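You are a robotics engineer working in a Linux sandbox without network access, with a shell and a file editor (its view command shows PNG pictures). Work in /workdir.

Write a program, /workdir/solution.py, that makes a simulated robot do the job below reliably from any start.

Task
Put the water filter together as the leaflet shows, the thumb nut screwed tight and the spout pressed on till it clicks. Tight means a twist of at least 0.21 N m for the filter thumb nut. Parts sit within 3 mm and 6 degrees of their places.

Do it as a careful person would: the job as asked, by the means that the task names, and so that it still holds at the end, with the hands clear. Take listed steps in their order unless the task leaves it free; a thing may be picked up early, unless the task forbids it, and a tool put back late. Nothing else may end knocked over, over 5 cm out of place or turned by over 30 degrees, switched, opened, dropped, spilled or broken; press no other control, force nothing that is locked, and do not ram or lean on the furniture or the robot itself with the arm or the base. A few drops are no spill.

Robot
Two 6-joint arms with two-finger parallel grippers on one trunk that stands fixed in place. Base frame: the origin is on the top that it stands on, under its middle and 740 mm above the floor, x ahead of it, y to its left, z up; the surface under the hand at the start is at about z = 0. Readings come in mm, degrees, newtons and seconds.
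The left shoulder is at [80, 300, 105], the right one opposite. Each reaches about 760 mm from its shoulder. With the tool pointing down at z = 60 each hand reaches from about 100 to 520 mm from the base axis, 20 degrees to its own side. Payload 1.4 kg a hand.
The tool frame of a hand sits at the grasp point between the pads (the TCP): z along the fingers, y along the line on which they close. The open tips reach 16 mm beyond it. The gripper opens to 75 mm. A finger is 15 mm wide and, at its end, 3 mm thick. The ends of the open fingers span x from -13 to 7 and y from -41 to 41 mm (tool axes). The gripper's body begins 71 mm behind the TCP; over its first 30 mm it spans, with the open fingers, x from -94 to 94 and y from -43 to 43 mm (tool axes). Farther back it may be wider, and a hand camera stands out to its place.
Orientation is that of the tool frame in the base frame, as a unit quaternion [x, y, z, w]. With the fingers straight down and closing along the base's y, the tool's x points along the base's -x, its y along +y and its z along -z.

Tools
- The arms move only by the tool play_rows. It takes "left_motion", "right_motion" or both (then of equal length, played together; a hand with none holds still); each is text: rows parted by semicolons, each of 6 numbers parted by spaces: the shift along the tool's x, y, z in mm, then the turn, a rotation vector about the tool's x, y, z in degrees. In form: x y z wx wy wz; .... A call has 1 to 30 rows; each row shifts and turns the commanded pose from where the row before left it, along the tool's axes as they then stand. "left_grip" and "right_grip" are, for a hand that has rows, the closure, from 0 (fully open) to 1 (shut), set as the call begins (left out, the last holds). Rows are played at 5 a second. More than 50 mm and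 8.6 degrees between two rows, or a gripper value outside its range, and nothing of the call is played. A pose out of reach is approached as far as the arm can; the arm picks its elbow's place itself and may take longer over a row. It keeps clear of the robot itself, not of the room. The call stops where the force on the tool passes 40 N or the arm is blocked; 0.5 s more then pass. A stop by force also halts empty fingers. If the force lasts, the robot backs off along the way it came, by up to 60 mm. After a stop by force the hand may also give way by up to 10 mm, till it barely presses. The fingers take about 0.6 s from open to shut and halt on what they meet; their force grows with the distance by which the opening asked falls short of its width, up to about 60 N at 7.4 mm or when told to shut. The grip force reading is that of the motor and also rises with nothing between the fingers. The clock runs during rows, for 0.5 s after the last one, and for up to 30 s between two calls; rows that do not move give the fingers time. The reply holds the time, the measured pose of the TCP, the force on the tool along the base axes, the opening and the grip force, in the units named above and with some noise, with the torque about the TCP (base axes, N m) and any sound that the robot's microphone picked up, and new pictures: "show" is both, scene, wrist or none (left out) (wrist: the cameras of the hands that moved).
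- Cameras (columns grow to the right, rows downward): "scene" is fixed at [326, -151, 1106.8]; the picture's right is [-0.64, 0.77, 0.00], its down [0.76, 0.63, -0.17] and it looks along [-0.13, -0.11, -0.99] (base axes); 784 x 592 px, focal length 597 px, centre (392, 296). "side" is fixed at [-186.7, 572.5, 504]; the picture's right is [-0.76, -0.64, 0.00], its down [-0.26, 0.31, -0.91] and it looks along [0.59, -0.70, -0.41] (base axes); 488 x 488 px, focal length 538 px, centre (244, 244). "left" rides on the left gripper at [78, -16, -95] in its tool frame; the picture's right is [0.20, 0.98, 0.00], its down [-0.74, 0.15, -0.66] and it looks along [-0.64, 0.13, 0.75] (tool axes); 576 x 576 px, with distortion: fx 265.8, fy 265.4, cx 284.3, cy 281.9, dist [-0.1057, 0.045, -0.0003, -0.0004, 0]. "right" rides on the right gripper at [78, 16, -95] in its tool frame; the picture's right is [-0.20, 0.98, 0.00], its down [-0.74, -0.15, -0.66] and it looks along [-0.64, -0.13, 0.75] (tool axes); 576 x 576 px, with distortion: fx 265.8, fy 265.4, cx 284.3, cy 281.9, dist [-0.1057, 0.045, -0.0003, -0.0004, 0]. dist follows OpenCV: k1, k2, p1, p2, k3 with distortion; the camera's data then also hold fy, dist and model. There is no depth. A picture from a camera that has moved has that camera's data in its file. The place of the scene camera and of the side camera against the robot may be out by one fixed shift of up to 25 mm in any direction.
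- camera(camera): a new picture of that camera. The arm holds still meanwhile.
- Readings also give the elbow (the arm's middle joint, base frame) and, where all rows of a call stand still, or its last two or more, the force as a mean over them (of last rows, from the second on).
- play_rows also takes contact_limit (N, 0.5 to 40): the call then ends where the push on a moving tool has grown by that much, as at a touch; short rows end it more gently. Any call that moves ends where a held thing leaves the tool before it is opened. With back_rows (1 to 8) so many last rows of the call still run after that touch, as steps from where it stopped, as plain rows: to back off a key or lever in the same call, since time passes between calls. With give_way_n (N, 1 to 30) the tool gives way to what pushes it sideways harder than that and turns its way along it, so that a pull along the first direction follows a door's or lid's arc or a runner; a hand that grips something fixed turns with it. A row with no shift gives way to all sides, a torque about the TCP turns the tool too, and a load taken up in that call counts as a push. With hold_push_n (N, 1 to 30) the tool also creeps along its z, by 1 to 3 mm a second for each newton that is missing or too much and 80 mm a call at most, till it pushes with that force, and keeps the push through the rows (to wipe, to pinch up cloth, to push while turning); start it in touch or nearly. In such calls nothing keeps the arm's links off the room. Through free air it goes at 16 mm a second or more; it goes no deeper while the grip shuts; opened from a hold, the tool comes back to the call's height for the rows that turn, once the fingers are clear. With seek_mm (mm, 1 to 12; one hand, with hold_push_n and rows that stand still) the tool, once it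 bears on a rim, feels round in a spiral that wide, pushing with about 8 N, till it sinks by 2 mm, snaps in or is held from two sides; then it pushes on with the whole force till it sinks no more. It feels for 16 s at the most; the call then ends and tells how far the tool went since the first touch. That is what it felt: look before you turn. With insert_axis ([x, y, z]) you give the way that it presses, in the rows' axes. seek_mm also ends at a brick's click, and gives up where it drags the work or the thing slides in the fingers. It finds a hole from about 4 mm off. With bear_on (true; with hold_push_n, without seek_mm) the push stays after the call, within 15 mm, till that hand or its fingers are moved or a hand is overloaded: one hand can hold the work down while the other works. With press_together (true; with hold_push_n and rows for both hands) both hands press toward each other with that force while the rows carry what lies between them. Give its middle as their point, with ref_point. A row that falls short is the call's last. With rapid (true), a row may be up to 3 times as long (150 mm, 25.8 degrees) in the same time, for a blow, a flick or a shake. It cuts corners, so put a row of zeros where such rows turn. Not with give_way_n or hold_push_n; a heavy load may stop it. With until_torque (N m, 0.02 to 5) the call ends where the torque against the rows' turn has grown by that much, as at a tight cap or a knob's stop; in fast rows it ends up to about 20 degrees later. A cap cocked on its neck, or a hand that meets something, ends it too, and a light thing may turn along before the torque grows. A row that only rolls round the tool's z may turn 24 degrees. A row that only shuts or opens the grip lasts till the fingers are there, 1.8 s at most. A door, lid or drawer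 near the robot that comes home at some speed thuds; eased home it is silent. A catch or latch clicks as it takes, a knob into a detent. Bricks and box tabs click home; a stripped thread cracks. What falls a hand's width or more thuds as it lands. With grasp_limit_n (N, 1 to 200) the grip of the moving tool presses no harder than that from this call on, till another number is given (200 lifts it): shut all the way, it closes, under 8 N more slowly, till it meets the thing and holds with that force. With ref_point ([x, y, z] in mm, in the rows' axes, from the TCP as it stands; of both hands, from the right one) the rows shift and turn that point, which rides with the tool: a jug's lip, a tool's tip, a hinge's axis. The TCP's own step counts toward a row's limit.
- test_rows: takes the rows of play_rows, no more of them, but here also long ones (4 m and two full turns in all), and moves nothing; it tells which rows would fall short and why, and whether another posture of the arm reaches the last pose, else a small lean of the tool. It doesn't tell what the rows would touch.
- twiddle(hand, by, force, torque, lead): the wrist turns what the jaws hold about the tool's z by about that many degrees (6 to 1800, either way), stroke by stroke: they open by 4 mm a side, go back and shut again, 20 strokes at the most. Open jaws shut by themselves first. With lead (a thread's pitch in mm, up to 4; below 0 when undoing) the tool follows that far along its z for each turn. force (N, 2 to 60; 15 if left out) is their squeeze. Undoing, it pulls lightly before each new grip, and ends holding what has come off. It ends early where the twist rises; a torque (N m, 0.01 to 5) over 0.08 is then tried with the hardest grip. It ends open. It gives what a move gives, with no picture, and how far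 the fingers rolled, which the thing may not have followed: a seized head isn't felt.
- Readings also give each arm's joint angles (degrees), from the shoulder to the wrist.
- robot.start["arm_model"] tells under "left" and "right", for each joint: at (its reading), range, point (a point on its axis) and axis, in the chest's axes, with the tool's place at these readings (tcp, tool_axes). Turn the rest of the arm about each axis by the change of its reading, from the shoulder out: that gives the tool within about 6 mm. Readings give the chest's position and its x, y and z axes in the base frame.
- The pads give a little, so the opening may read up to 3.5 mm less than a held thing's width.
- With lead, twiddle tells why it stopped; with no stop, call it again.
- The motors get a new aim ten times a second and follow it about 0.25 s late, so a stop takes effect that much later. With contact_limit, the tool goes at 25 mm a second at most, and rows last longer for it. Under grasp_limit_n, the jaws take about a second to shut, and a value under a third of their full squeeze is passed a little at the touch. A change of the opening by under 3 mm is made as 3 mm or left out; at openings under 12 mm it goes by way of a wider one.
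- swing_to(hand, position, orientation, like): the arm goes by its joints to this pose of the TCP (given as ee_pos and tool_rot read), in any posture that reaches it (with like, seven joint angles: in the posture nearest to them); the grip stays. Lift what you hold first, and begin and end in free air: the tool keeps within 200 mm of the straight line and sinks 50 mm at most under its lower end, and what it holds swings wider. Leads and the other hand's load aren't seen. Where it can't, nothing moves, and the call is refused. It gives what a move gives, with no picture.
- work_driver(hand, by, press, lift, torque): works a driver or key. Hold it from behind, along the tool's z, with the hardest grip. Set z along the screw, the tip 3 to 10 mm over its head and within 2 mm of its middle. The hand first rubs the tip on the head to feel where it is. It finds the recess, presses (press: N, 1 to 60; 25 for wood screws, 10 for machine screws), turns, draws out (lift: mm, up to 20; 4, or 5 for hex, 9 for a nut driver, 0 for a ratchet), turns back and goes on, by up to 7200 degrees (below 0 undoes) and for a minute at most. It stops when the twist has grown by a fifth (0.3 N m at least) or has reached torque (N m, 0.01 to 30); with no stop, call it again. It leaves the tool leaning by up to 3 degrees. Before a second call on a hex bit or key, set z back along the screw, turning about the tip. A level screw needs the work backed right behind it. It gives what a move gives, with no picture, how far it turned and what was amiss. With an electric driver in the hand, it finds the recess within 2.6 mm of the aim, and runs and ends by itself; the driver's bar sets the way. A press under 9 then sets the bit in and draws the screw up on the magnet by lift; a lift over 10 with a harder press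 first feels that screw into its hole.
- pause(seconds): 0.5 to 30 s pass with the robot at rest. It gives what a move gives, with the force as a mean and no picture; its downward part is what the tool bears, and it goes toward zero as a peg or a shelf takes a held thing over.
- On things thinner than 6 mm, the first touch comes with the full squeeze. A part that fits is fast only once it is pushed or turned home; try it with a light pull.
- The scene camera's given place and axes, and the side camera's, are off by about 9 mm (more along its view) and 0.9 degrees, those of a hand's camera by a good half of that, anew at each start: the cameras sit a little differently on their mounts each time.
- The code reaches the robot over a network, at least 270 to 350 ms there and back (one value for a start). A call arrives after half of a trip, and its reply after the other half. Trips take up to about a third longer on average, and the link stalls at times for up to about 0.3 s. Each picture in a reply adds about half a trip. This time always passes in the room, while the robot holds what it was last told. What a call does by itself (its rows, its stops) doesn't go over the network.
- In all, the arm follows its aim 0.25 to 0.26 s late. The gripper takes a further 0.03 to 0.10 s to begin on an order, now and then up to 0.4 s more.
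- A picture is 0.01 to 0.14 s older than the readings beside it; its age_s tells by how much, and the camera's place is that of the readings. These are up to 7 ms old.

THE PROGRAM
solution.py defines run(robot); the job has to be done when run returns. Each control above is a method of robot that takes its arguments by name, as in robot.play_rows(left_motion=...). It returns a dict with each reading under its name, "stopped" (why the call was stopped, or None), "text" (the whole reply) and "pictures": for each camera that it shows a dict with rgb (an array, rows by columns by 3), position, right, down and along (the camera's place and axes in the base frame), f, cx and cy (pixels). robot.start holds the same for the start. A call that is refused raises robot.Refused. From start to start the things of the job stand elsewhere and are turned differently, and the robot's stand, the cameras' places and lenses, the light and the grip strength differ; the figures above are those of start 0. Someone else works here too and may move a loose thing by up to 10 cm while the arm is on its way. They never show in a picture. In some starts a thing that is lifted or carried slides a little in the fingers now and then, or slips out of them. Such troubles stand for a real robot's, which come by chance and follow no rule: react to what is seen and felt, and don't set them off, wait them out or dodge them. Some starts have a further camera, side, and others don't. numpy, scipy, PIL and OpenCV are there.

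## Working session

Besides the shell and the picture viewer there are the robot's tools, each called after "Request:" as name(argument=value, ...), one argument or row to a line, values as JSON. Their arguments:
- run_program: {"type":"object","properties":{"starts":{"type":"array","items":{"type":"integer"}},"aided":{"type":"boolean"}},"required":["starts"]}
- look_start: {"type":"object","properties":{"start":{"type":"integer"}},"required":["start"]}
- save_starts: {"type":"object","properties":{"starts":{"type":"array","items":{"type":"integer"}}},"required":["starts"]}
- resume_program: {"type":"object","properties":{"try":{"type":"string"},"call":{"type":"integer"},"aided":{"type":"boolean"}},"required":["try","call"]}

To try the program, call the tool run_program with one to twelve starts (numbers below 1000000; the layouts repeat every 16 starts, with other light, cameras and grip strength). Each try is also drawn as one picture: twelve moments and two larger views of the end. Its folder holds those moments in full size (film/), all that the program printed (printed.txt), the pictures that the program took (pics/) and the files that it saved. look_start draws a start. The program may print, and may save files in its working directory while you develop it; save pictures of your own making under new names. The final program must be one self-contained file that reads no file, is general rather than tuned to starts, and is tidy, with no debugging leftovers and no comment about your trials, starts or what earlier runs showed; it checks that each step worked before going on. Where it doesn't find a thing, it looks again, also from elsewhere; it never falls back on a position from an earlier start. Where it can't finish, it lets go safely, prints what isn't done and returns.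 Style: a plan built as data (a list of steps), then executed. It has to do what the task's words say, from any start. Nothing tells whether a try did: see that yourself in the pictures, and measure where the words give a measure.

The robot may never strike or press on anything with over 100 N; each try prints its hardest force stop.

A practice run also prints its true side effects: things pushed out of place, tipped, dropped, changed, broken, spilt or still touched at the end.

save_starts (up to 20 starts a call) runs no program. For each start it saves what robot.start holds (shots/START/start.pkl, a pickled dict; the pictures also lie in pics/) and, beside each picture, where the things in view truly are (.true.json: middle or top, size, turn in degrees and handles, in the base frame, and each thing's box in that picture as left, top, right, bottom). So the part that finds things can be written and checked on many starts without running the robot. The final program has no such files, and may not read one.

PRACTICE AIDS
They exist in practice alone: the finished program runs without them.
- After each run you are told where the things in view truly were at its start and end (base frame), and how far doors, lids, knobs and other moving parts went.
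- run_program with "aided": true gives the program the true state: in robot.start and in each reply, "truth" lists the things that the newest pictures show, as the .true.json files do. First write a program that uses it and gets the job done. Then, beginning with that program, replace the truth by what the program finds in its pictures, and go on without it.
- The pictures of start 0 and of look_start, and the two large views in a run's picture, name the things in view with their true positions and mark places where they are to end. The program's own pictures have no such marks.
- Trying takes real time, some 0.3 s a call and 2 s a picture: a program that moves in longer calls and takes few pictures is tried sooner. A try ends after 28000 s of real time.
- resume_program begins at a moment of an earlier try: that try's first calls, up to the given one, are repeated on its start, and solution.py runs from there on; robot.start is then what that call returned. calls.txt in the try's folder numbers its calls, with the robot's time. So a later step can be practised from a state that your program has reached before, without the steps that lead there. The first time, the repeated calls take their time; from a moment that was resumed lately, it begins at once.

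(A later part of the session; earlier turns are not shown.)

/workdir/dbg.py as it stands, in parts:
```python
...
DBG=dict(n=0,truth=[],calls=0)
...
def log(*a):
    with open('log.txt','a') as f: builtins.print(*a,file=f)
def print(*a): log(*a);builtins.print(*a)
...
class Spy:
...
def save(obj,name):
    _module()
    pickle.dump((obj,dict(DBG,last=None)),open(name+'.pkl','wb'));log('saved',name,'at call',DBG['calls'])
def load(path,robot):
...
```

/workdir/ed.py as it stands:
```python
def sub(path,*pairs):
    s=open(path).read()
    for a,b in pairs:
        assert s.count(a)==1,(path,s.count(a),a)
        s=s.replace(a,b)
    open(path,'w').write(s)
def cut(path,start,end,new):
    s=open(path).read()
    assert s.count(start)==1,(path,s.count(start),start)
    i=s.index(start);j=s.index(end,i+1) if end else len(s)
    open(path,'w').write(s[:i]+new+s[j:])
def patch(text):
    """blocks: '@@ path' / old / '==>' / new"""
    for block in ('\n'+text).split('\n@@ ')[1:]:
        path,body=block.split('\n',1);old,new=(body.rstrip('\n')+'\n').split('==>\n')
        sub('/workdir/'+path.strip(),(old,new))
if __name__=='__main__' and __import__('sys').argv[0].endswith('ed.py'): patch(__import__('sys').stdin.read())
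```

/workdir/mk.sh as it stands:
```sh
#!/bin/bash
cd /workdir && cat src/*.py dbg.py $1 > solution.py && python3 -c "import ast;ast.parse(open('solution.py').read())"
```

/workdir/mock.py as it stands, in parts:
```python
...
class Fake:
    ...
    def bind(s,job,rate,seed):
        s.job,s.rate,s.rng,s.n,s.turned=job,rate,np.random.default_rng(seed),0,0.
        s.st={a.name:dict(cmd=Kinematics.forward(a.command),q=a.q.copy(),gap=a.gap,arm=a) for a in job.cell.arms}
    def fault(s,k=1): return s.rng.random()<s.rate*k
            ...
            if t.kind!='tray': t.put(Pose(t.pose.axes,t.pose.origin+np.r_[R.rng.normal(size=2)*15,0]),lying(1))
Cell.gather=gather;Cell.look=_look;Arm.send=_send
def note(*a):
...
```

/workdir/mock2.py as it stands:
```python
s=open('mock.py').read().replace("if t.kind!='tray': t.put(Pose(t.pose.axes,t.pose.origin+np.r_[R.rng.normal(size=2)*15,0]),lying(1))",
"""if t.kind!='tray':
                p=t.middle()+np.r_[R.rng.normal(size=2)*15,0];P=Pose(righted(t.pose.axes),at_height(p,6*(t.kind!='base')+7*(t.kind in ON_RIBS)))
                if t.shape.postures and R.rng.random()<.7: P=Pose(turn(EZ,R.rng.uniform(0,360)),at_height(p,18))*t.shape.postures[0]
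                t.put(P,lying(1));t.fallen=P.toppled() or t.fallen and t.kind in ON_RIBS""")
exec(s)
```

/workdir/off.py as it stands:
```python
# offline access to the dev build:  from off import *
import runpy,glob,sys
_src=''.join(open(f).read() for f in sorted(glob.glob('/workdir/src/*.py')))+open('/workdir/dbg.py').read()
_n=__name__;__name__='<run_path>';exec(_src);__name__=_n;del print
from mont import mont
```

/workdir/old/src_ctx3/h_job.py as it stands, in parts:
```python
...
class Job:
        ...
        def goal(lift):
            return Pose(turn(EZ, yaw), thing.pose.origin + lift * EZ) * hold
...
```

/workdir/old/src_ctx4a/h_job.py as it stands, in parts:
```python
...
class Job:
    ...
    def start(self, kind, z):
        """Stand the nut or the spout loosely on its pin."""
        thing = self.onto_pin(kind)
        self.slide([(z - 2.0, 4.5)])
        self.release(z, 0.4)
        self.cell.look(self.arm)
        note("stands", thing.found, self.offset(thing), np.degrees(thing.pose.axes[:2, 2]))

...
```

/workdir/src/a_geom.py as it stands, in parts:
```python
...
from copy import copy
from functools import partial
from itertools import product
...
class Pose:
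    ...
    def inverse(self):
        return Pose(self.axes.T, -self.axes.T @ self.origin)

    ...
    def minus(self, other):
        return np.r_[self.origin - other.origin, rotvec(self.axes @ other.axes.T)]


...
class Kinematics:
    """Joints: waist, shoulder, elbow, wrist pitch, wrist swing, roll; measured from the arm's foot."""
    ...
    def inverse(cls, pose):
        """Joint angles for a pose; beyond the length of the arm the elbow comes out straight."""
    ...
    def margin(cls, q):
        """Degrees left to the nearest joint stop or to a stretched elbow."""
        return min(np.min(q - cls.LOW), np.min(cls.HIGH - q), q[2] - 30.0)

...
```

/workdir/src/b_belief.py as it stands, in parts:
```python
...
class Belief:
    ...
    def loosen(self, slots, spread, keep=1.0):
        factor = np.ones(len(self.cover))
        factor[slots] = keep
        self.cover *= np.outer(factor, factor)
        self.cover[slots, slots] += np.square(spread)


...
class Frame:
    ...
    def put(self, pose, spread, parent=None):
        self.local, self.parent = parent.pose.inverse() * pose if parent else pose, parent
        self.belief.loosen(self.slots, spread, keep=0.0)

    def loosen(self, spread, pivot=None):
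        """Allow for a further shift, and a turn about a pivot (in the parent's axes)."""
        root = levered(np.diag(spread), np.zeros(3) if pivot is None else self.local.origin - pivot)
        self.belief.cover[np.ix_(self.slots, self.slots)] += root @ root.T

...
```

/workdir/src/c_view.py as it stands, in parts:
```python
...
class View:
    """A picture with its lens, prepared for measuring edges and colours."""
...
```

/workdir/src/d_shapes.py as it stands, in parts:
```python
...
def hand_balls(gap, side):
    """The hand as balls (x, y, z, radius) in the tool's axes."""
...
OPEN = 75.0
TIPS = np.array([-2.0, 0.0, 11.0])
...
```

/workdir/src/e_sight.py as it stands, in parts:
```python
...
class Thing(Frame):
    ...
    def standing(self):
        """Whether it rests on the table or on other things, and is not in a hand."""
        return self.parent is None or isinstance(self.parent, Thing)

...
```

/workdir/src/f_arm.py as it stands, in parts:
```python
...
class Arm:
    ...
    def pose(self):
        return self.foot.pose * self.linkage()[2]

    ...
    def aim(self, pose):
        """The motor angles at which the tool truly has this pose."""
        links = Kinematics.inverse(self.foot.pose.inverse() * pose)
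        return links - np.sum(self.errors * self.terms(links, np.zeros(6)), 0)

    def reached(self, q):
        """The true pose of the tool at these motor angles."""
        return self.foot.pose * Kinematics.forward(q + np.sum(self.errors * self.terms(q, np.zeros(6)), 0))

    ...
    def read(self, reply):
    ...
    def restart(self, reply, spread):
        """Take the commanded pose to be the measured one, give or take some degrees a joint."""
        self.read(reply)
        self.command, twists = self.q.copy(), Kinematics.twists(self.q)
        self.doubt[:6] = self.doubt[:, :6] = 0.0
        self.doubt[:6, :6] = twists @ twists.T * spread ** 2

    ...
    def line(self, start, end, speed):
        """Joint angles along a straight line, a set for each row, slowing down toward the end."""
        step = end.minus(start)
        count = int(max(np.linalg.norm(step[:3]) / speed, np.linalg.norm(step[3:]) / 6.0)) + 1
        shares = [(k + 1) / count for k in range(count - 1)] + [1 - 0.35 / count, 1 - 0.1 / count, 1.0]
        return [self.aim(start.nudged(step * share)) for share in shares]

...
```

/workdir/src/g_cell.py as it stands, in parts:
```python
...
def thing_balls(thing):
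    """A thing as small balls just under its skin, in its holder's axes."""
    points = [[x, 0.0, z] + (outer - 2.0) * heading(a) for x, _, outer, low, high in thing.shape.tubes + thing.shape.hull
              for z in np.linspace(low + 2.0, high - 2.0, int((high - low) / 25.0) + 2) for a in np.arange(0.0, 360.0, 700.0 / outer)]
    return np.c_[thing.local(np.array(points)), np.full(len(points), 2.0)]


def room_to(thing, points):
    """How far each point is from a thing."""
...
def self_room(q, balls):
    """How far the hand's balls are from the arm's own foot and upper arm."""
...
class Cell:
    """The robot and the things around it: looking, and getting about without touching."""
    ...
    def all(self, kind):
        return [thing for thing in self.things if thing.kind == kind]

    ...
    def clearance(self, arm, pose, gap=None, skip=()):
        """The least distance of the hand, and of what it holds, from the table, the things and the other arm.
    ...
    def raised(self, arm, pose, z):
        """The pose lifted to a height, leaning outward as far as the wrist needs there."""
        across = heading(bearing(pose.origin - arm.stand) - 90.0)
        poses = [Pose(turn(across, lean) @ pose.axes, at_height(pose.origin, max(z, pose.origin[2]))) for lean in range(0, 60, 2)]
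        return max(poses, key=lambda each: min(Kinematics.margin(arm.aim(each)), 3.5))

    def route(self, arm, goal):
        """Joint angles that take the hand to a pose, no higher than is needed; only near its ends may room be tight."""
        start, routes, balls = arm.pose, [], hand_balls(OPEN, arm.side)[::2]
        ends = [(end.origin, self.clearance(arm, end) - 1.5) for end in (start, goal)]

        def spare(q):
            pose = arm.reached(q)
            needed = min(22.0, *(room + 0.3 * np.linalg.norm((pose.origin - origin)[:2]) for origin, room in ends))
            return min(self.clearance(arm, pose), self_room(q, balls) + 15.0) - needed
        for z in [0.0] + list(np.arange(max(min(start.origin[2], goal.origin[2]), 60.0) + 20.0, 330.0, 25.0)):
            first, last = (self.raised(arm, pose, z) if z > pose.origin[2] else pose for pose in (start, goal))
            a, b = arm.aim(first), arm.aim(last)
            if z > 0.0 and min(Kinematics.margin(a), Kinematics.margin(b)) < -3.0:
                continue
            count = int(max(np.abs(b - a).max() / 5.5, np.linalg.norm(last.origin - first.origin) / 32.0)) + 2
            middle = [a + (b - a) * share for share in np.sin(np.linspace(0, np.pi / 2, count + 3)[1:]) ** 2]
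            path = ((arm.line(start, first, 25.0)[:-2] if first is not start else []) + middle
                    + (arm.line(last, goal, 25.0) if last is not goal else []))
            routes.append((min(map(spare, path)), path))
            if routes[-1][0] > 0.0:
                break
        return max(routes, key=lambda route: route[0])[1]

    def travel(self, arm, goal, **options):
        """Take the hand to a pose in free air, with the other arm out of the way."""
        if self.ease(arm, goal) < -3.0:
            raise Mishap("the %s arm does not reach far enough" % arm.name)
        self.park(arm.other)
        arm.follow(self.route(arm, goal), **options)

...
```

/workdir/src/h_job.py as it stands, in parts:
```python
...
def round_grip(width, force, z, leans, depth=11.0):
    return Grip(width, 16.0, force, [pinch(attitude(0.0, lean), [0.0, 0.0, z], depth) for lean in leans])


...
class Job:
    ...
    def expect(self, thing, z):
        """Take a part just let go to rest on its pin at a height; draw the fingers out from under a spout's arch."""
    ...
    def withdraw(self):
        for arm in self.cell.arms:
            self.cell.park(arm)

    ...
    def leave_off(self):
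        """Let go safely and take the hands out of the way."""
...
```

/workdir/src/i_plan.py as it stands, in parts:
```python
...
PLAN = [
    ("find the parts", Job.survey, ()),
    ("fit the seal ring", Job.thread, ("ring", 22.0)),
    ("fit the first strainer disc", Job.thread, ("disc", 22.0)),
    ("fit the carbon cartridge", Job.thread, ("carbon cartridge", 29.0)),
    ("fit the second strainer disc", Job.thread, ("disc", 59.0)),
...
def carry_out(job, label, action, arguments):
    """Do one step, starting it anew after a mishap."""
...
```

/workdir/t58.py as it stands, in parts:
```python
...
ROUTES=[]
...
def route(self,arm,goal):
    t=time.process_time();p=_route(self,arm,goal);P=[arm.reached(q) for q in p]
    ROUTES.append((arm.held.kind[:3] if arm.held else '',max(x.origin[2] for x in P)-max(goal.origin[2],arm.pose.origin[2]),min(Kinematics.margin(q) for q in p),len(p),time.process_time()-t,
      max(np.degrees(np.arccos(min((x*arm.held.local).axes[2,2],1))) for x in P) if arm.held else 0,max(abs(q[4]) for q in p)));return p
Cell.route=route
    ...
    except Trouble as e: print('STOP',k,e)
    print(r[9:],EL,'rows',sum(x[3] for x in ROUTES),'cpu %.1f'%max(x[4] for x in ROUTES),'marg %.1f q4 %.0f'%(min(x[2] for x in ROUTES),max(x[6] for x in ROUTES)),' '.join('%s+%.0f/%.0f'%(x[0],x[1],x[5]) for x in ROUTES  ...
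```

```bash
cd /workdir && python3 ed.py <<'EOF'
@@ src/g_cell.py
        """Joint angles that take the hand to a pose, no higher than is needed; only near its ends may room be tight."""
==>
        """Joint angles that take the hand to a pose, with little lift and lean; only near the ends may room be tight."""
@@ src/g_cell.py
        def spare(q):
==>
        def lack(q):
@@ src/g_cell.py
            return min(self.clearance(arm, pose), self_room(q, balls) + 15.0) - needed
==>
            return max(needed - min(self.clearance(arm, pose), self_room(q, balls) + 15.0), 0.0)
@@ src/g_cell.py
        for z in [0.0] + list(np.arange(max(min(start.origin[2], goal.origin[2]), 60.0) + 20.0, 330.0, 25.0)):
==>
        for z in [0.0] + list(np.arange(max(min(start.origin[2], goal.origin[2]), 60.0) + 20.0, 330.0, 15.0)):
@@ src/g_cell.py
            routes.append((min(map(spare, path)), path))
            if routes[-1][0] > 0.0:
                break
        return max(routes, key=lambda route: route[0])[1]
==>
            short, lean = max(map(lack, path)), np.linalg.norm([first.minus(start)[3:], last.minus(goal)[3:]])
            routes.append((short ** 2 + lean * (10.0 if arm.held else 1.0), path))
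            if short < 3.0:
                break
        return min(routes, key=lambda route: route[0])[1]
@@ src/h_job.py
    "sleeve": round_grip(55.5, 15.0, 85.0, (26.0, 34.0, 42.0, 50.0)),
==>
    "sleeve": round_grip(55.5, 15.0, 85.0, (34.0, 42.0, 26.0, 50.0)),
EOF
python3 - <<'EOF'
s=open('/workdir/t58.py').read()
s=s.replace(",max(abs(q[4]) for q in p)))",",max(abs(q[4]) for q in p),min([self.clearance(arm,x) for x in P if min(np.linalg.norm((x.origin-e.origin)[:2]) for e in (goal,arm.pose))>20] or [99])))")
s=s.replace("'%s+%.0f/%.0f'%(x[0],x[1],x[5]) for x in ROUTES if x[0])","'%s+%.0f/%.0f/%.0f'%(x[0],x[1],x[5],x[7]) for x in ROUTES if x[0] in ('rin','min','sle','lid','nut','spo')),'empty',np.sort([x[7] for x in ROUTES if not x[0]])[:3].round()")
open('/workdir/t58.py','w').write(s)
EOF
export OMP_NUM_THREADS=1; (python3 t58.py 031_start{32,33,35,36,37,39,40,41} > /tmp/a.txt 2>&1 &  python3 t58.py 031_start{42,43} 033_start{38,44,45,46,47,50} > /tmp/b.txt 2>&1; wait); cat /tmp/a.txt /tmp/b.txt | sed "s/\['.*'\] //"
```

```text
32 rows 594 cpu 0.5 marg 2.9 q4 14 rin+0/0/19 min+11/0/29 sle+28/22/20 lid+0/1/22 nut+0/0/26 spo+75/16/21 empty [19. 20. 20.]
33 rows 577 cpu 0.5 marg 4.0 q4 27 rin+-0/0/19 min+9/0/28 sle+43/24/26 lid+6/2/26 nut+0/0/25 spo+8/4/17 empty [19. 20. 20.]
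35 rows 602 cpu 0.4 marg 3.6 q4 23 rin+0/3/19 min+0/2/16 sle+24/0/22 lid+0/2/22 nut+0/1/24 spo+12/0/18 empty [18. 25. 28.]
36 rows 540 cpu 0.7 marg 3.1 q4 15 rin+0/0/9 min+13/0/27 sle+58/6/31 lid+1/0/23 nut+0/0/20 spo+23/5/22 empty [ 2. 20. 20.]
37 rows 603 cpu 0.5 marg 3.8 q4 19 rin+2/0/21 min+10/0/25 sle+53/24/29 lid+14/0/25 nut+-0/0/23 spo+26/7/21 empty [19. 19. 20.]
39 rows 651 cpu 0.5 marg 4.1 q4 22 rin+0/2/20 min+8/0/22 sle+25/0/21 lid+0/0/20 nut+0/1/28 spo+11/2/23 empty [20. 21. 23.]
40 rows 603 cpu 0.7 marg 3.5 q4 19 rin+-0/0/19 min+9/0/29 sle+30/22/24 lid+0/0/20 nut+0/0/26 spo+122/24/16 empty [19. 20. 21.]
41 rows 602 cpu 0.5 marg 3.6 q4 15 rin+-0/0/20 min+8/0/24 sle+39/20/24 lid+2/0/21 nut+-0/0/22 spo+25/4/28 empty [19. 20. 20.]
42 rows 657 cpu 0.5 marg 3.6 q4 18 rin+0/0/20 min+10/0/23 sle+47/20/30 lid+7/0/29 nut+-0/0/24 spo+30/11/17 empty [19. 20. 20.]
43 rows 588 cpu 0.5 marg 3.6 q4 34 rin+2/0/19 min+7/0/28 sle+36/26/25 lid+1/6/18 nut+0/0/23 spo+19/6/30 empty [19. 19. 19.]
38 rows 559 cpu 0.6 marg 3.6 q4 11 rin+-0/0/20 min+9/0/29 sle+30/22/22 lid+-0/0/23 nut+-0/0/26 spo+143/28/11 empty [19. 20. 21.]
44 rows 532 cpu 0.4 marg 3.9 q4 17 rin+-0/0/19 min+8/0/27 sle+34/18/26 lid+-0/0/23 nut+-0/0/27 spo+6/2/17 empty [16. 19. 20.]
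45 rows 543 cpu 0.5 marg 4.3 q4 23 rin+2/0/21 min+8/0/26 sle+40/24/27 lid+1/8/21 nut+-0/0/24 spo+40/4/16 empty [19. 19. 20.]
46 rows 562 cpu 0.4 marg 3.6 q4 17 rin+0/0/19 min+11/0/25 sle+42/18/29 lid+0/0/10 nut+0/0/25 spo+32/7/13 empty [13. 20. 20.]
47 rows 681 cpu 0.5 marg 3.8 q4 25 rin+0/4/18 min+0/0/15 sle+23/0/22 lid+0/2/22 nut+0/2/20 spo+22/1/18 empty [21. 27. 28.]
50 rows 576 cpu 0.5 marg 3.5 q4 14 rin+0/1/19 min+15/0/31 sle+42/23/24 lid+5/0/25 nut+-0/0/23 spo+23/7/14 empty [20. 20. 22.]
```

```bash
cd /workdir && cat > t59.py <<'EOF'
s=open('mock.py').read().split("for seed in map")[0];exec(s)
_route=Cell.route
def route(self,arm,goal):
    p=_route(self,arm,goal)
    if arm.held and arm.held.kind==sys.argv[3] or sys.argv[3]=='all':
        print('start',arm.pose.origin,'%.1f'%self.clearance(arm,arm.pose),'goal',goal.origin,'%.1f'%self.clearance(arm,goal))
        for q in p[::int(sys.argv[4])]:
            x=arm.reached(q);b=hand_balls(arm.gap,arm.side);n=len(b)
            if arm.held: b=np.vstack([b,thing_balls(arm.held)])
            d=[(room_to(t,x(b[:,:3]))-b[:,3],t.kind) for t in self.things if t.standing()];d=min(d,key=lambda e:e[0].min())
            print('  ',x.origin,q.round(),'lean %.0f'%np.degrees(np.arccos(-x.axes[2,2])),'tilt %.0f'%(np.degrees(np.arccos(min((x*arm.held.local).axes[2,2],1))) if arm.held else 0),'clr %.0f'%self.clearance(arm,x),d[1][:5],'%.0f'%d[0].min(),'held' if d[0].argmin()>=n else b[d[0].argmin()])
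    return p
Cell.route=route;View.brightness=lambda s,p:1.
R=Fake();k=int(sys.argv[2]);job=load(sys.argv[1]+'/p%d'%(k-1),R);R.bind(job,0.,1);carry_out(job,*PLAN[k])
EOF
python3 t59.py 031_start32 8 sleeve 2; python3 t59.py 033_start38 13 spout 3
```

```text
start [382.  119.7 143.5] 18.9 goal [ 337.  -229.8  276.8] 20.1
   [382.  119.7 165.7] [52. 38. 48. 59.  1.  2.] lean 36 tilt 3 clr 35 tray 57 held
   [382.  119.7 210. ] [52. 34. 48. 57.  1.  2.] lean 42 tilt 9 clr 78 spout 96 held
   [382.  119.7 254.2] [52. 31. 46. 56.  1.  2.] lean 48 tilt 16 clr 107 spout 113 held
   [382.  119.7 290.8] [52. 29. 43. 56.  1.  2.] lean 54 tilt 21 clr 125 spout 136 held
   [388.  102.9 299.8] [51. 28. 43. 57.  1.  2.] lean 54 tilt 21 clr 116 spout 129 held
   [400.6  55.  302.9] [46. 23. 46. 60.  1.  2.] lean 51 tilt 18 clr 84 spout 102 held
   [408.  -15.  305.7] [39. 17. 52. 65.  1.  2.] lean 47 tilt 14 clr 69 spout 91 held
   [400.9 -91.8 306.4] [31. 10. 58. 71.  1.  2.] lean 43 tilt 10 clr 97 spout 114 held
   [ 380.  -158.7  304.5] [24.  4. 63. 77.  1.  2.] lean 38 tilt 6 clr 65 base 77 held
   [ 355.3 -204.6  301.2] [18. -1. 68. 81.  1.  2.] lean 35 tilt 2 clr 22 base 45 held
   [ 339.2 -227.1  298.8] [15. -4. 70. 83.  1.  2.] lean 33 tilt 0 clr 26 base 46 held
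   [ 337.  -229.8  284.4] [14. -7. 76. 80.  1.  2.] lean 33 tilt 0 clr 21 base 35 held
   [ 337.  -229.8  276.8] [14. -8. 79. 78.  1.  2.] lean 33 tilt 0 clr 20 base 30 held
start [365.7  37.7 154.1] 23.2 goal [ 317.3 -289.4  161.9] 1.7
   [365.6  37.6 176.3] [ 50.  29.  55.  70. -12. -35.] lean 25 tilt 9 clr 46 tray 70 held
   [365.6  37.6 242.7] [ 50.  25.  48.  71. -12. -35.] lean 34 tilt 18 clr 108 tray 132 held
   [365.6  37.6 301.4] [ 50.  24.  37.  75. -12. -35.] lean 42 tilt 27 clr 164 tray 193 held
   [371.5  14.9 311.2] [ 47.  23.  38.  76. -11. -30.] lean 42 tilt 26 clr 171 tray 203 held
   [381.2 -47.5 316. ] [ 40.  17.  44.  77.  -7. -16.] lean 40 tilt 24 clr 174 lid 188 held
   [ 380.  -130.6  319.7] [29.  8. 53. 79. -1.  4.] lean 38 tilt 21 clr 101 lid 115 held
   [ 362.4 -207.6  319.3] [18. -1. 62. 81.  4. 25.] lean 36 tilt 21 clr 41 nut 60 held
   [ 338.1 -259.8  314.8] [ 8. -9. 71. 82.  9. 44.] lean 36 tilt 22 clr 30 nut 52 held
   [ 320.8 -285.   310.2] [  3. -14.  76.  83.  12.  55.] lean 36 tilt 24 clr 40 nut 57 held
   [ 317.2 -289.4  284.6] [  2. -15.  82.  82.  13.  57.] lean 32 tilt 20 clr 28 nut 42 held
   [ 317.2 -289.4  211. ] [  2. -11.  94.  78.  12.  57.] lean 22 tilt 8 clr 30 sleev 30 held
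   [ 317.1 -289.4  164.3] [  2.  -7. 101.  75.  12.  57.] lean 17 tilt 0 clr 1 base 23 held
```

```bash
cd /workdir && python3 - <<'EOF'
s=open('src/g_cell.py').read()
a=s.index('    def route(self, arm, goal):');b=s.index('    def travel(self, arm, goal')
s=s[:a]+'''    def lifts(self, arm, end):
        """(cost, pose) for an end of a route and for ever higher poses over it; to tilt a held thing costs most."""
        poses = [self.raised(arm, end, z) for z in np.arange(end.origin[2] + 15.0, 330.0, 20.0)]
        rates = [0.1, 5.0 if arm.held else 0.5]
        return [(0.0, end)] + [(np.linalg.norm(pose.minus(end).reshape(2, 3), axis=1) @ rates, pose)
                               for pose in poses if Kinematics.margin(arm.aim(pose)) > -3.0]

    def route(self, arm, goal):
        """Joint angles that take the hand up, across and down to a pose; only near the ends may the room be tight."""
        start, best, balls = arm.pose, (np.inf, None), hand_balls(OPEN, arm.side)[::2]
        ends = [(end.origin, self.clearance(arm, end) - 1.5) for end in (start, goal)]

        @cache
        def lack(*q):
            pose = arm.reached(np.array(q))
            needed = min(22.0, *(room + 0.3 * np.linalg.norm((pose.origin - origin)[:2]) for origin, room in ends))
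            return max(needed - min(self.clearance(arm, pose), self_room(np.array(q), balls) + 15.0), 0.0)

        options = [(up + down, first, last) for (up, first), (down, last) in product(self.lifts(arm, start), self.lifts(arm, goal))]
        for cost, first, last in sorted(options, key=lambda option: option[0]):
            if cost > best[0] - 4.0:
                break
            a, b = arm.aim(first), arm.aim(last)
            count = int(max(np.abs(b - a).max() / 5.5, np.linalg.norm(last.origin - first.origin) / 32.0)) + 2
            middle = [a + (b - a) * share for share in np.sin(np.linspace(0, np.pi / 2, count + 3)[1:]) ** 2]
            path = ((arm.line(start, first, 25.0)[:-2] if first is not start else []) + middle
                    + (arm.line(last, goal, 25.0) if last is not goal else []))
            if all(cost + lack(*q) ** 2 < best[0] for q in path):
                best = cost + max(lack(*q) for q in path) ** 2, path
        return best[1]

'''+s[b:]
open('src/g_cell.py','w').write(s)
EOF
grep -n "import" src/a_geom.py; python3 --version; sed -i 's/^from functools import partial/from functools import cache, partial/' src/a_geom.py
export OMP_NUM_THREADS=1; (python3 t58.py 031_start{32,33,35,36,37,39,40,41} > /tmp/a.txt 2>&1 &  python3 t58.py 031_start{42,43} 033_start{38,44,45,46,47,50} > /tmp/b.txt 2>&1; wait); cat /tmp/a.txt /tmp/b.txt | sed "s/\['.*'\] //"
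```

```text
1:from contextlib import suppress
2:from copy import copy
3:from functools import partial
4:from itertools import product
6:import cv2
7:import numpy as np
8:from scipy.linalg import block_diag
9:from scipy.spatial.transform import Rotation
Python 3.13.15
32 rows 571 cpu 1.0 marg 3.0 q4 14 rin+35/0/21 min+35/0/31 sle+35/8/25 lid+0/0/24 nut+15/0/22 spo+115/18/24 empty [21. 21. 21.]
33 rows 560 cpu 0.5 marg 3.6 q4 27 rin+15/0/24 min+35/0/28 sle+36/12/26 lid+4/2/22 nut+15/0/26 spo+18/4/20 empty [19. 20. 21.]
35 rows 607 cpu 0.6 marg 3.4 q4 20 rin+55/3/20 min+15/0/24 sle+35/2/23 lid+0/1/19 nut+15/1/31 spo+15/1/18 empty [20. 24. 27.]
36 rows 523 cpu 1.2 marg 2.8 q4 15 rin+15/0/10 min+15/0/21 sle+37/0/21 lid+4/0/27 nut+15/0/25 spo+22/5/23 empty [ 2. 20. 21.]
37 rows 572 cpu 0.4 marg 3.9 q4 19 rin+1/0/21 min+35/0/26 sle+40/6/17 lid+12/0/22 nut+15/0/29 spo+25/8/22 empty [20. 21. 21.]
39 rows 655 cpu 0.5 marg 3.5 q4 22 rin+55/2/21 min+35/0/30 sle+35/0/26 lid+0/0/23 nut+15/1/33 spo+15/2/24 empty [19. 21. 23.]
press the spout on: the spout has not clicked home
40 rows 581 cpu 1.7 marg 3.6 q4 19 rin+35/0/22 min+35/0/32 sle+35/6/23 lid+0/0/16 nut+15/0/23 spo+155/28/19 empty [13. 20. 20.]
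41 rows 570 cpu 0.4 marg 3.5 q4 15 rin+0/0/20 min+15/0/22 sle+35/4/22 lid+15/0/17 nut+15/0/26 spo+19/2/18 empty [20. 20. 20.]
42 rows 636 cpu 0.4 marg 3.6 q4 18 rin+15/0/21 min+15/0/20 sle+37/4/20 lid+6/0/24 nut+15/0/26 spo+29/11/19 empty [19. 19. 20.]
43 rows 575 cpu 0.5 marg 3.5 q4 34 rin+2/0/21 min+35/0/24 sle+35/4/28 lid+35/6/18 nut+15/0/25 spo+17/6/29 empty [21. 21. 22.]
38 rows 536 cpu 2.1 marg 3.6 q4 12 rin+15/0/24 min+15/0/21 sle+35/8/17 lid+1/0/25 nut+15/0/22 spo+155/26/17 empty [20. 21. 22.]
press the spout on: the spout has not clicked home
44 rows 515 cpu 0.3 marg 3.5 q4 17 rin+35/0/23 min+15/0/21 sle+35/2/24 lid+15/0/18 nut+15/0/23 spo+16/2/16 empty [19. 20. 21.]
45 rows 523 cpu 0.4 marg 4.1 q4 23 rin+3/0/22 min+15/0/22 sle+35/2/29 lid+4/10/26 nut+15/0/27 spo+40/4/16 empty [19. 20. 21.]
46 rows 528 cpu 0.4 marg 3.6 q4 17 rin+15/0/24 min+35/0/32 sle+36/4/26 lid+0/0/18 nut+15/0/25 spo+10/7/8 empty [17. 20. 22.]
47 rows 684 cpu 0.5 marg 4.0 q4 26 rin+55/4/21 min+15/0/24 sle+35/2/22 lid+0/2/19 nut+15/1/33 spo+17/1/21 empty [14. 26. 28.]
50 rows 554 cpu 0.5 marg 3.7 q4 15 rin+15/1/23 min+35/0/30 sle+38/8/21 lid+4/0/21 nut+15/0/27 spo+25/7/20 empty [17. 20. 21.]
```

```bash
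cd /workdir && export OMP_NUM_THREADS=1; for k in 1 2 3 4 5 6 7 8 9 10 13; do python3 t59.py 031_start36 $k all 1 | grep -E "clr (-|[0-9] )|^start" | grep -B1 clr | head -8; done | cut -c1-150 | head -30; head -5 runs/038_start59/calls.txt; ls runs/038_start59/pics | grep png | tr '\n' ' ' | cut -c700-1300; grep -c . runs/038_start59/calls.txt; cat rp.py
```

```text
start [ 270.6 -268.5  186.2] 21.4 goal [129.   75.4  74.9] 0.6
   [163.4  54.9  90.8] [ 65.   3. 112.  40.   5. -75.] lean 25 tilt 0 clr 6 nut 37 [ -3. -39.  14.   2.]
   [148.9  64.2  83.9] [ 67.   4. 113.  38.   5. -79.] lean 25 tilt 0 clr 2 nut 36 [ -3. -39.  14.   2.]
   [138.   70.5  78.9] [ 69.   5. 114.  37.   5. -81.] lean 25 tilt 0 clr 1 nut 39 [-10. -40.   6.   3.]
   [131.3  74.1  75.8] [ 70.   5. 114.  36.   5. -83.] lean 25 tilt 0 clr 1 tray 34 [  2. -39.  14.   2.]
   [129.   75.3  74.8] [ 70.   5. 115.  35.   5. -84.] lean 25 tilt 0 clr 1 tray 32 [  2. -39.  14.   2.]
start [129.   75.6  74. ] -0.7 goal [ 230.7 -263.3  198.5] 28.5
   [129.   75.5  91.5] [ 70.   5. 110.  40.   6. -82.] lean 24 tilt 0 clr -1 tray 63 held
start [ 259.2 -257.9  216.2] 51.9 goal [222.1  69.8  81. ] 6.9
   [222.1  69.7  87.4] [65. 19. 90. 49.  2. -1.] lean 22 tilt 0 clr 9 spout 14 [ -4. -47. -42.  10.]
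   [222.1  69.7  82.8] [65. 19. 91. 48.  2. -1.] lean 22 tilt 0 clr 7 spout 13 [ -4. -47. -42.  10.]
   [222.1  69.7  81. ] [65. 19. 91. 48.  2. -1.] lean 22 tilt 0 clr 7 spout 12 [ -4. -47. -42.  10.]
start [314.2  40.4 155. ] 20.0 goal [ 332.5 -268.6  162.5] 1.6
   [ 332.4 -268.6  167.7] [ 6.  1. 93. 81. 16. 68.] lean 17 tilt 0 clr 3 base 26 held
   [ 332.4 -268.6  164. ] [ 6.  1. 94. 80. 16. 68.] lean 17 tilt 0 clr 2 base 22 held
   [ 332.4 -268.6  162.5] [ 6.  1. 94. 80. 16. 68.] lean 17 tilt 0 clr 2 base 21 held
1 2.8 s play_rows
2 6.2 s play_rows
3 9.2 s play_rows
4 13.8 s play_rows
5 14.2 s camera
right.png 174_right.png 176_right.png 181_right.png 184_right.png 186_right.png 187_right.png 192_right.png 195_right.png 199_right.png 201_right.png 203_right.png 206_right.png 211_right.png 213_right.png 215_right.png 222_right.png 224_right.png 226_right.png 230_right.png 232_right.png 238_right.png 240_right.png 244_right.png 247_right.png 250_right.png 253_right.png 258_right.png 261_right.png 264_right.png 268_right.png 271_right.png 274_right.png 277_right.png 282_right.png 285_right.png 289_right.png 293_right.png 295_right.png 296_right.png 305_right.png 307_right.png 313_right.png 315
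462
# replay the pictures of a clean run through the perception: rp.Replay(run, start.pkl)
exec(open('/workdir/off.py').read())
import json
os.makedirs('/tmp/rp',exist_ok=True);os.chdir('/tmp/rp')
log=print
def pic(f):
    d=json.load(open(f[:-4]+'.json'));d['rgb']=cv2.imread(f)[...,::-1].copy();return d
class Replay:
    def __init__(s,run,start):
        s.files={int(f.split('/')[-1][:3]):f for f in sorted(glob.glob('/workdir/runs/%s/pics/*.png'%run))}
        s.start=pickle.load(open(start,'rb'));s.cell=Cell(s);s.mount={a.name:a.camera.local for a in s.cell.arms}
        for a in s.cell.arms:
            a.send=lambda *x,**k:None;s.place(a,Pose(None,a.stand)*Kinematics.forward(a.aim(s.cell.roost(a,PARKING[a.name]))),75,{})
    def place(s,a,P,gap,pics):
        n=a.name;a.moved({n+'_tool_rot':Rotation.from_matrix(P.axes).as_quat(),n+'_ee_pos':P.origin,n+'_finger_gap':gap,n+'_ft_force':[0,0,0],n+'_torque':[0,0,0],'pictures':pics})
    def camera(s,camera): return dict(pictures={'scene':s.p})
    def feed(s,n,gap=75):
        f=s.files[n];s.p=pic(f);name=f.split('_')[-1][:-4];DBG['n']=n
        if name=='scene': return s.cell.overview()
        a=[a for a in s.cell.arms if a.name==name][0];s.place(a,told_pose(s.p)*s.mount[name].inverse(),gap,{name:s.p})
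        return s.cell.look(a)
```

```bash
cd /workdir && ls runs/039_start59/pics | grep png | tr '\n' ' ' | cut -c760-960; sed -n 168,180p runs/039_start59/calls.txt | tr '\n' ';'; echo; python3 - <<'EOF'
import glob
t=[float(l.split()[1]) for l in open('/workdir/runs/038_start59/calls.txt')]
short=[k+2 for k,(a,b) in enumerate(zip(t,t[1:])) if b-a<1.5]
pics=sorted(int(f.split('/')[-1][:3]) for f in glob.glob('/workdir/runs/038_start59/pics/*.png'))
print(len(short),len(pics),len(t));print(short[:100]);print(pics[:104])
EOF
ls -d runs/038*; cat runs/038_start59/pics/222_right.json | head -c 600
```

```text
t.png 188_right.png 192_right.png 194_right.png 196_right.png 199_right.png 204_right.png 206_right.png 208_right.png 215_right.png 217_right.png 220_right.png 222_right.png 227_right.png 230_right.png
168 443.2 s play_rows;169 449.6 s play_rows;170 450.6 s play_rows;171 453.2 s play_rows;172 454.3 s play_rows;173 457.9 s play_rows;174 460.0 s play_rows;175 462.1 s play_rows;176 465.8 s play_rows;177 468.0 s play_rows;178 469.1 s play_rows;179 475.0 s play_rows;180 476.1 s play_rows;
145 149 462
[5, 7, 9, 12, 15, 18, 21, 25, 28, 30, 34, 36, 38, 42, 47, 50, 52, 56, 58, 60, 63, 68, 70, 72, 76, 78, 80, 83, 88, 90, 92, 96, 98, 100, 103, 108, 110, 112, 116, 118, 120, 122, 127, 129, 131, 136, 138, 140, 142, 147, 149, 151, 155, 157, 159, 163, 165, 167, 169, 174, 176, 178, 184, 186, 188, 191, 193, 199, 201, 204, 207, 210, 213, 217, 220, 223, 226, 229, 232, 235, 239, 242, 246, 249, 251, 258, 260, 262, 268, 270, 272, 276, 280, 282, 284, 288, 290, 292, 295, 298]
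[0, 0, 0, 0, 7, 10, 13, 17, 21, 26, 31, 37, 41, 44, 49, 52, 54, 59, 66, 70, 72, 77, 79, 82, 85, 91, 94, 96, 101, 103, 105, 109, 115, 117, 119, 124, 126, 129, 132, 138, 140, 142, 147, 149, 151, 153, 159, 161, 164, 169, 171, 174, 176, 181, 184, 186, 187, 192, 195, 199, 201, 203, 206, 211, 213, 215, 222, 224, 226, 230, 232, 238, 240, 244, 247, 250, 253, 258, 261, 264, 268, 271, 274, 277, 282, 285, 289, 293, 295, 296, 305, 307, 313, 315, 317, 322, 326, 328, 330, 334, 337, 339, 342, 345]
runs/038_start48
runs/038_start49
runs/038_start51
runs/038_start52
runs/038_start53
runs/038_start54
runs/038_start55
runs/038_start56
runs/038_start57
runs/038_start58
runs/038_start59
runs/038_start60
{"position": [268.1, 123.0, 164.4], "right": [-0.6028, 0.7809, 0.1643], "down": [0.2114, -0.0423, 0.9765], "along": [0.7694, 0.6233, -0.1395], "f": 265.8, "cx": 284.3, "cy": 281.9, "fy": 265.4, "dist": [-0.1057, 0.045, -0.0003, -0.0004, 0], "model": "radial", "age_s": 0.041}
```

```bash
cd /workdir && cat > xr.py <<'EOF'


def run(robot):
    robot=Spy(robot)
    done=load('039_start59/p8',robot);job=load('039_start59/p7',robot);cell=job.cell
    for a in cell.arms: a.restart(robot.start,0.8)
    arm=job.arm=cell.arms[1];sl=cell.all('sleeve')[0];job.source,job.taken=done.source,done.taken
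    sl.put(arm.pose*done.taken.inverse()*done.source,np.zeros(6),arm);sl.loosen([0.7,0.4,0.6,1,1,1],TIPS);arm.held=sl
    print('gap',arm.gap,arm.pose.origin)
    if arm.gap>60: arm.held=None;job.expect(sl,26.)
    for k in range(8,10):
        log('== step',k,PLAN[k][0],'call',DBG['calls'])
        try: carry_out(job,*PLAN[k])
        except (Trouble,robot.Refused) as e:
            print('STOPPED',k,repr(e)); save(job,'fail')
            with suppress(Trouble,robot.Refused): job.leave_off()
            return
        save(job,'p%d'%k)
    job.withdraw()
EOF
./mk.sh xr.py; OMP_NUM_THREADS=1 python3 - <<'EOF'
s=open('/workdir/mock.py').read()
if 'brightness' not in s:
    s=s.replace("Cell.gather=gather;","View.brightness=lambda s,p:1.-.7*(p[0,2]<70 and R.fault(8));Cell.gather=gather;");open('/workdir/mock.py','w').write(s)
EOF
OMP_NUM_THREADS=1 python3 mock2.py 031_start35/p0 1 0.05 3 4 | tail -22
```

```text
fit the seal ring: the ring is no longer over its place
fit the carbon cartridge: the carbon cartridge does not show where it was
fit the carbon cartridge: the right arm was stopped (force)
fit the carbon cartridge: the carbon cartridge does not show where it was
fit the second strainer disc: the left arm was stopped (force)
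fit the lid: the left arm was stopped (force)
The thumb nut is tight: 0.35 N m.
press the spout on: the left arm was stopped (held thing left)
3 DONE 425 14s
fit the carbon cartridge: the right arm was stopped (force)
fit the second strainer disc: the left arm was stopped (held thing left)
fit the resin cartridge: the resin cartridge does not show where it was
fit the mineral cartridge: the left arm was stopped (held thing left)
set the thumb nut on the rod: the left arm was stopped (held thing left)
set the thumb nut on the rod: the left arm was stopped (force)
run the thumb nut down: the left arm was stopped (force)
screw the thumb nut tight: the nut has left the fingers
The thumb nut is tight: 0.35 N m.
set the spout on its nipple: the left arm was stopped (held thing left)
set the spout on its nipple: the left arm was stopped (held thing left)
press the spout on: the fingers did not get the spout
4 DONE 494 19s
```

Request:
resume_program(
  try="038_start59",
  call=184,
)

```text
start 59: the program ran to its end; ended at 639 s after 59 calls; force stops 0; side effects: none; picture: runs/040_start59/film.png
truly, at the start (base frame, mm): filter base middle [382.0, -215.0, 82.0], turned 82.0 degrees; seal ring middle [217.0, 241.0, 15.0], turned -101.0 degrees; strainer disc middle [260.0, -372.0, 17.0], turned -90.0 degrees; carbon cartridge middle [380.0, -440.0, 21.0], turned -90.0 degrees; strainer disc middle [260.0, -440.0, 17.0], turned -90.0 degrees; resin cartridge middle [380.0, -508.0, 21.0], turned -90.0 degrees; strainer disc middle [260.0, -508.0, 17.0], turned -90.0 degrees; mineral cartridge middle [380.0, -372.0, 21.0], turned -90.0 degrees; filter sleeve middle [374.0, 211.0, 64.0], turned -101.0 degrees; filter lid middle [280.0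, 173.0, 14.0], turned -101.0 degrees; filter thumb nut middle [196.0, 133.0, 16.0], turned -101.0 degrees; filter spout middle [330.0, 102.0, 66.0], turned 169.0 degrees; housing tray middle [280.0, 173.0, 10.0], turned -101.0 degrees; cartridge tray middle [330.0, -440.0, 9.0], turned -90.0 degrees; filter leaflet middle [597.0, -111.0, 133.0], turned -90.0 degrees; small washing tub middle [315.0, -680.0, 45.0], turned -90.0 degrees
truly, at the end (base frame, mm): filter base middle [382.0, -215.0, 82.0], turned 82.0 degrees; seal ring middle [381.0, -235.0, 24.0], turned -169.0 degrees; strainer disc middle [380.0, -235.0, 25.0], turned -51.0 degrees; carbon cartridge middle [379.0, -236.0, 44.0], turned -57.0 degrees; strainer disc middle [379.0, -235.0, 62.0], turned -42.0 degrees; resin cartridge middle [379.0, -235.0, 81.0], turned -42.0 degrees; strainer disc middle [379.0, -235.0, 99.0], turned -36.0 degrees; mineral cartridge middle [379.0, -236.0, 118.0], turned -56.0 degrees; filter sleeve middle [379.0, -236.0, 84.0], turned -105.0 degrees; filter lid middle [379.0, -235.0, 144.0], turned -172.0 degrees; filter thumb nut middle [195.0, 134.0, 16.0], turned -101.0 degrees; filter spout middle [329.0, 111.0, 65.0], turned 148.0 degrees; cartridge tray middle [331.0, -439.0, 9.0], turned -90.0 degrees; housing tray middle [279.0, 174.0, 10.0], turned -101.0 degrees; small washing tub middle [315.0, -680.0, 45.0], turned -90.0 degrees; small yellow t-shirt middle [326.0, -688.0, 36.0], its own corners (two of the hem, then the upper outer ends) [[301.0, -736.0, 5.0], [309.0, -668.0, 5.0], [294.0, -604.0, 5.0], [367.0, -733.0, 5.0]], the middle of its top edge [344.0, -628.0, 40.0], 19% lying open
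gap 55.0 [367.8 197.1 135.9]
```

```bash
cd /workdir && cut -c1-150 runs/040_start59/log.txt | grep -v "slid?" | head -70
```

```text
gap 55.0 [367.8 197.1 135.9]
== step 8 fit the sleeve call 168
   look 56 c170 r jump [-0.4 -0.5 -0.6 -0.1  0.2 -0. ] mi8 SL3
   to 172.0 c171 [  0.6  -0.6 171.7] sd [1.9 1.7 0.8] tilt [-0.6 -0.3] F [-1.7  1.1 -1.6]
   look 57 c172 r jump [ 0.1 -0.   0.1 -0.  -0.   0. ] mi7 SL3
   to settled c174 [ -0.9  -0.6 169. ] sd [2.1 1.7 0.8] tilt [-0.1 -0.3] F [-0.7  0.1 -3.3]
   to 155.0 c175 [ -0.2  -0.2 157.1] sd [2.2 1.7 0.9] tilt [ 0.7 -0.4] F [1.1 0.4 2.2]
   look 58 c176 r jump [-0.1 -0.4 -0.1 -0.1  0.  -0.1] ba8 mi7 re7 di8 SL3
   to 124.0 c177 [  1.1  -0.7 125.1] sd [2.4 1.7 0.9] tilt [-0.3 -0.4] F [2.9 0.8 3.2]
   to 27.0 c178 [10.9  0.6 44.9] sd [2.4 1.7 0.9] tilt [-1.2 -0.9] F [-5.2 -1.5 11.9]
   to 50.89011571402633 c179 [ 3.4  0.2 53.6] sd [2.4 1.7 0.9] tilt [-1.6 -0.7] F [ 3.8  0.4 -0.2]
   look 59 c180 r jump [ 0.   0.6  0.   0.  -0.   0.1] ba8 mi6 re9 di9 RI4 DI2 di7 ca6 SL4
   to 27.0 c181 [11.1  1.9 44.4] sd [2.5 1.7 0.9] tilt [-3.8 -0.7] F [-2.3 -0.3  9.9]
   to 50.43289192291639 c182 [ 6.7  0.9 54.4] sd [2.5 1.7 0.9] tilt [-3.  -0.2] F [-2.2  0.1 -3.8]
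   look 60 c183 r jump [ 0.4  0.2  0.5  0.  -0.1  0. ] ba7 mi6 re8 di9 RI4 DI2 di10 ca8 SL3
   to 27.0 c184 [10.2  1.3 44.7] sd [2.6 1.7 0.9] tilt [-1.  -0.2] F [-9.  -0.2  7.8]
   to 50.737247485420866 c185 [ 2.8  0.2 51.4] sd [2.6 1.8 0.9] tilt [-1.2  0.3] F [ 2.   0.2 -1.1]
   look 61 c186 r jump [-0.2 -0.   0.1  0.   0.  -0. ] ba6 mi7 re6 di9 RI5 di6 di8 ca7 SL3
   to 27.0 c187 [11.4  2.2 44. ] sd [2.8 1.8 0.9] tilt [-3.8 -0.1] F [-1.1 -1.5  8.5]
   to 50.011059740174176 c188 [ 4.7  0.9 51.8] sd [2.8 1.8 0.9] tilt [-2.5  0.5] F [-1.1 -0.8 -4.6]
   look 62 c189 r jump [ 0.2 -0.   0.2  0.  -0.  -0. ] ba7 mi7 re6 di9 RI5 DI5 di8 CA5 SL4
   to 27.0 c190 [ 7.5  1.8 43.7] sd [2.9 1.8 0.9] tilt [-0.8  0.2] F [-8.7 -2.5  7.6]
   to 49.67690151346604 c191 [ 3.1  0.4 50.6] sd [2.9 1.8 0.9] tilt [-1.5  0.7] F [ 3.5  0.3 -1.9]
   look 63 c192 r jump [-0.  -0.1  0.  -0.1 -0.   0.1] ba8 mi6 re7 di9 RI5 di7 di8 CA5 SL4
   to 27.0 c193 [ 7.6  2.4 42.2] sd [3.  2.1 0.9] tilt [-0.2 -0.6] F [-7.6  1.2  3.1]
   to 48.212770308394475 c194 [ 1.2  0.9 47.7] sd [2.9 2.1 0.9] tilt [-0.6  0.2] F [ 2.5  0.1 -2.4]
   look 64 c195 r jump [-0.  -0.5 -0.  -0.1  0.1 -0.1] ba7 mi7 re8 di8 RI3 DI2 di9 ca7 SL4
   to 27.0 c196 [ 7.4  5.7 41.8] sd [2.8 2.5 1. ] tilt [-1.1 -1.4] F [-5.3  0.3  3.8]
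   to 47.76119195034851 c197 [ 1.6  3.5 49. ] sd [2.8 2.5 1. ] tilt [-1.2 -1.3] F [ 4.  0. -2.]
   look 65 c198 r jump [ 0.1 -0.6 -0.2 -0.1 -0.  -0.2] ba6 mi6 re7 di9 RI4 DI5 di8 ca6 SL4 sp8
   to 27.0 c199 [ 3.3  2.4 40.5] sd [2.9 2.5 1. ] tilt [ 0.2 -0.6] F [-5.  -0.2  4.4]
   look 66 c202 r jump [ 0.1 -0.  -0.3 -0.   0.   0. ] ba8 mi8 re6 di9 di7 ca8 sl5 sp6
   look 67 c204 r jump [-0.4  0.1  0.4 -0.   0.   0.1] ba7 tr10 mi9 re7 di9 ri6 DI4 di7 ca6 sl5
   veil 0.82 [-149.8  -26.7  291.7]
   seat True 0.50 [ 0.1  0.4 26.1]
saved p8 at call 204
== step 9 fit the lid call 204
   choose lid [-16.2 -16.2 -16.2 -16.2   2.3   6.9   4.8   3.8]
   look 68 c206 r jump [ 0.8  0.3 -1.1  0.2 -0.  -0. ] tr10 li10 nu7 sp7
   look 69 c208 r jump [-0.5  0.1 -0.8  0.1  0.   0. ] tr10 li10 nu8 sp8
   at [ 0.9  0.7  1.1  0.5  0.4 -1.5]
   gap 57.8
   look 70 c214 r jump [ 0.2  0.1  0.4  0.1 -0.  -0.1] tr9 li9 nu8 sp7
   in hand [ 2.  -0.   1.6 -0.4  0.2 -1.6] [0.5 0.4]
   look 71 c216 r jump [-0.3  0.1 -0.1 -0.   0.1  0.1] ba7 tr10 mi8 re6 di9 RI5 DI4 di7 li8 CA5 sl5
   to 172.0 c217 [  1.2  -0.3 172.2] sd [0.6 0.3 0.5] tilt [0.1 0.3] F [ 3.2 -0.   2.1]
   look 72 c218 r jump [-0.  -0.1  0.1 -0.  -0.  -0. ] ba7 tr9 mi8 RE5 di9 RI5 DI4 DI5 li8 CA6 sl6
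   to settled c220 [ -1.2  -0.3 169. ] sd [0.6 0.3 0.4] tilt [0.8 0.4] F [0.4 0.1 0.4]
   to 155.0 c221 [  0.4  -0.4 155.4] sd [0.6 0.3 0.5] tilt [1.  0.3] F [ 2.7 -0.7  2.6]
   look 73 c222 r jump [ 0.2 -0.2  0.3 -0.  -0.1  0. ] ba7 tr9 mi6 re7 di9 RI5 DI2 di7 li8 CA6 sl5
   to 137.0 c223 [  0.6  -0.6 139.1] sd [0.6 0.3 0.5] tilt [0.8 0.4] F [1.8 0.3 1.4]
   look 74 c226 r jump [-0.1  0.  -0.1  0.   0.  -0. ] ba7 tr10 RE4 di8 RI5 DI6 DI5 li9 CA4 sl7
   seat True 0.92 [  0.3   0.1 135.8]
saved p9 at call 226
```

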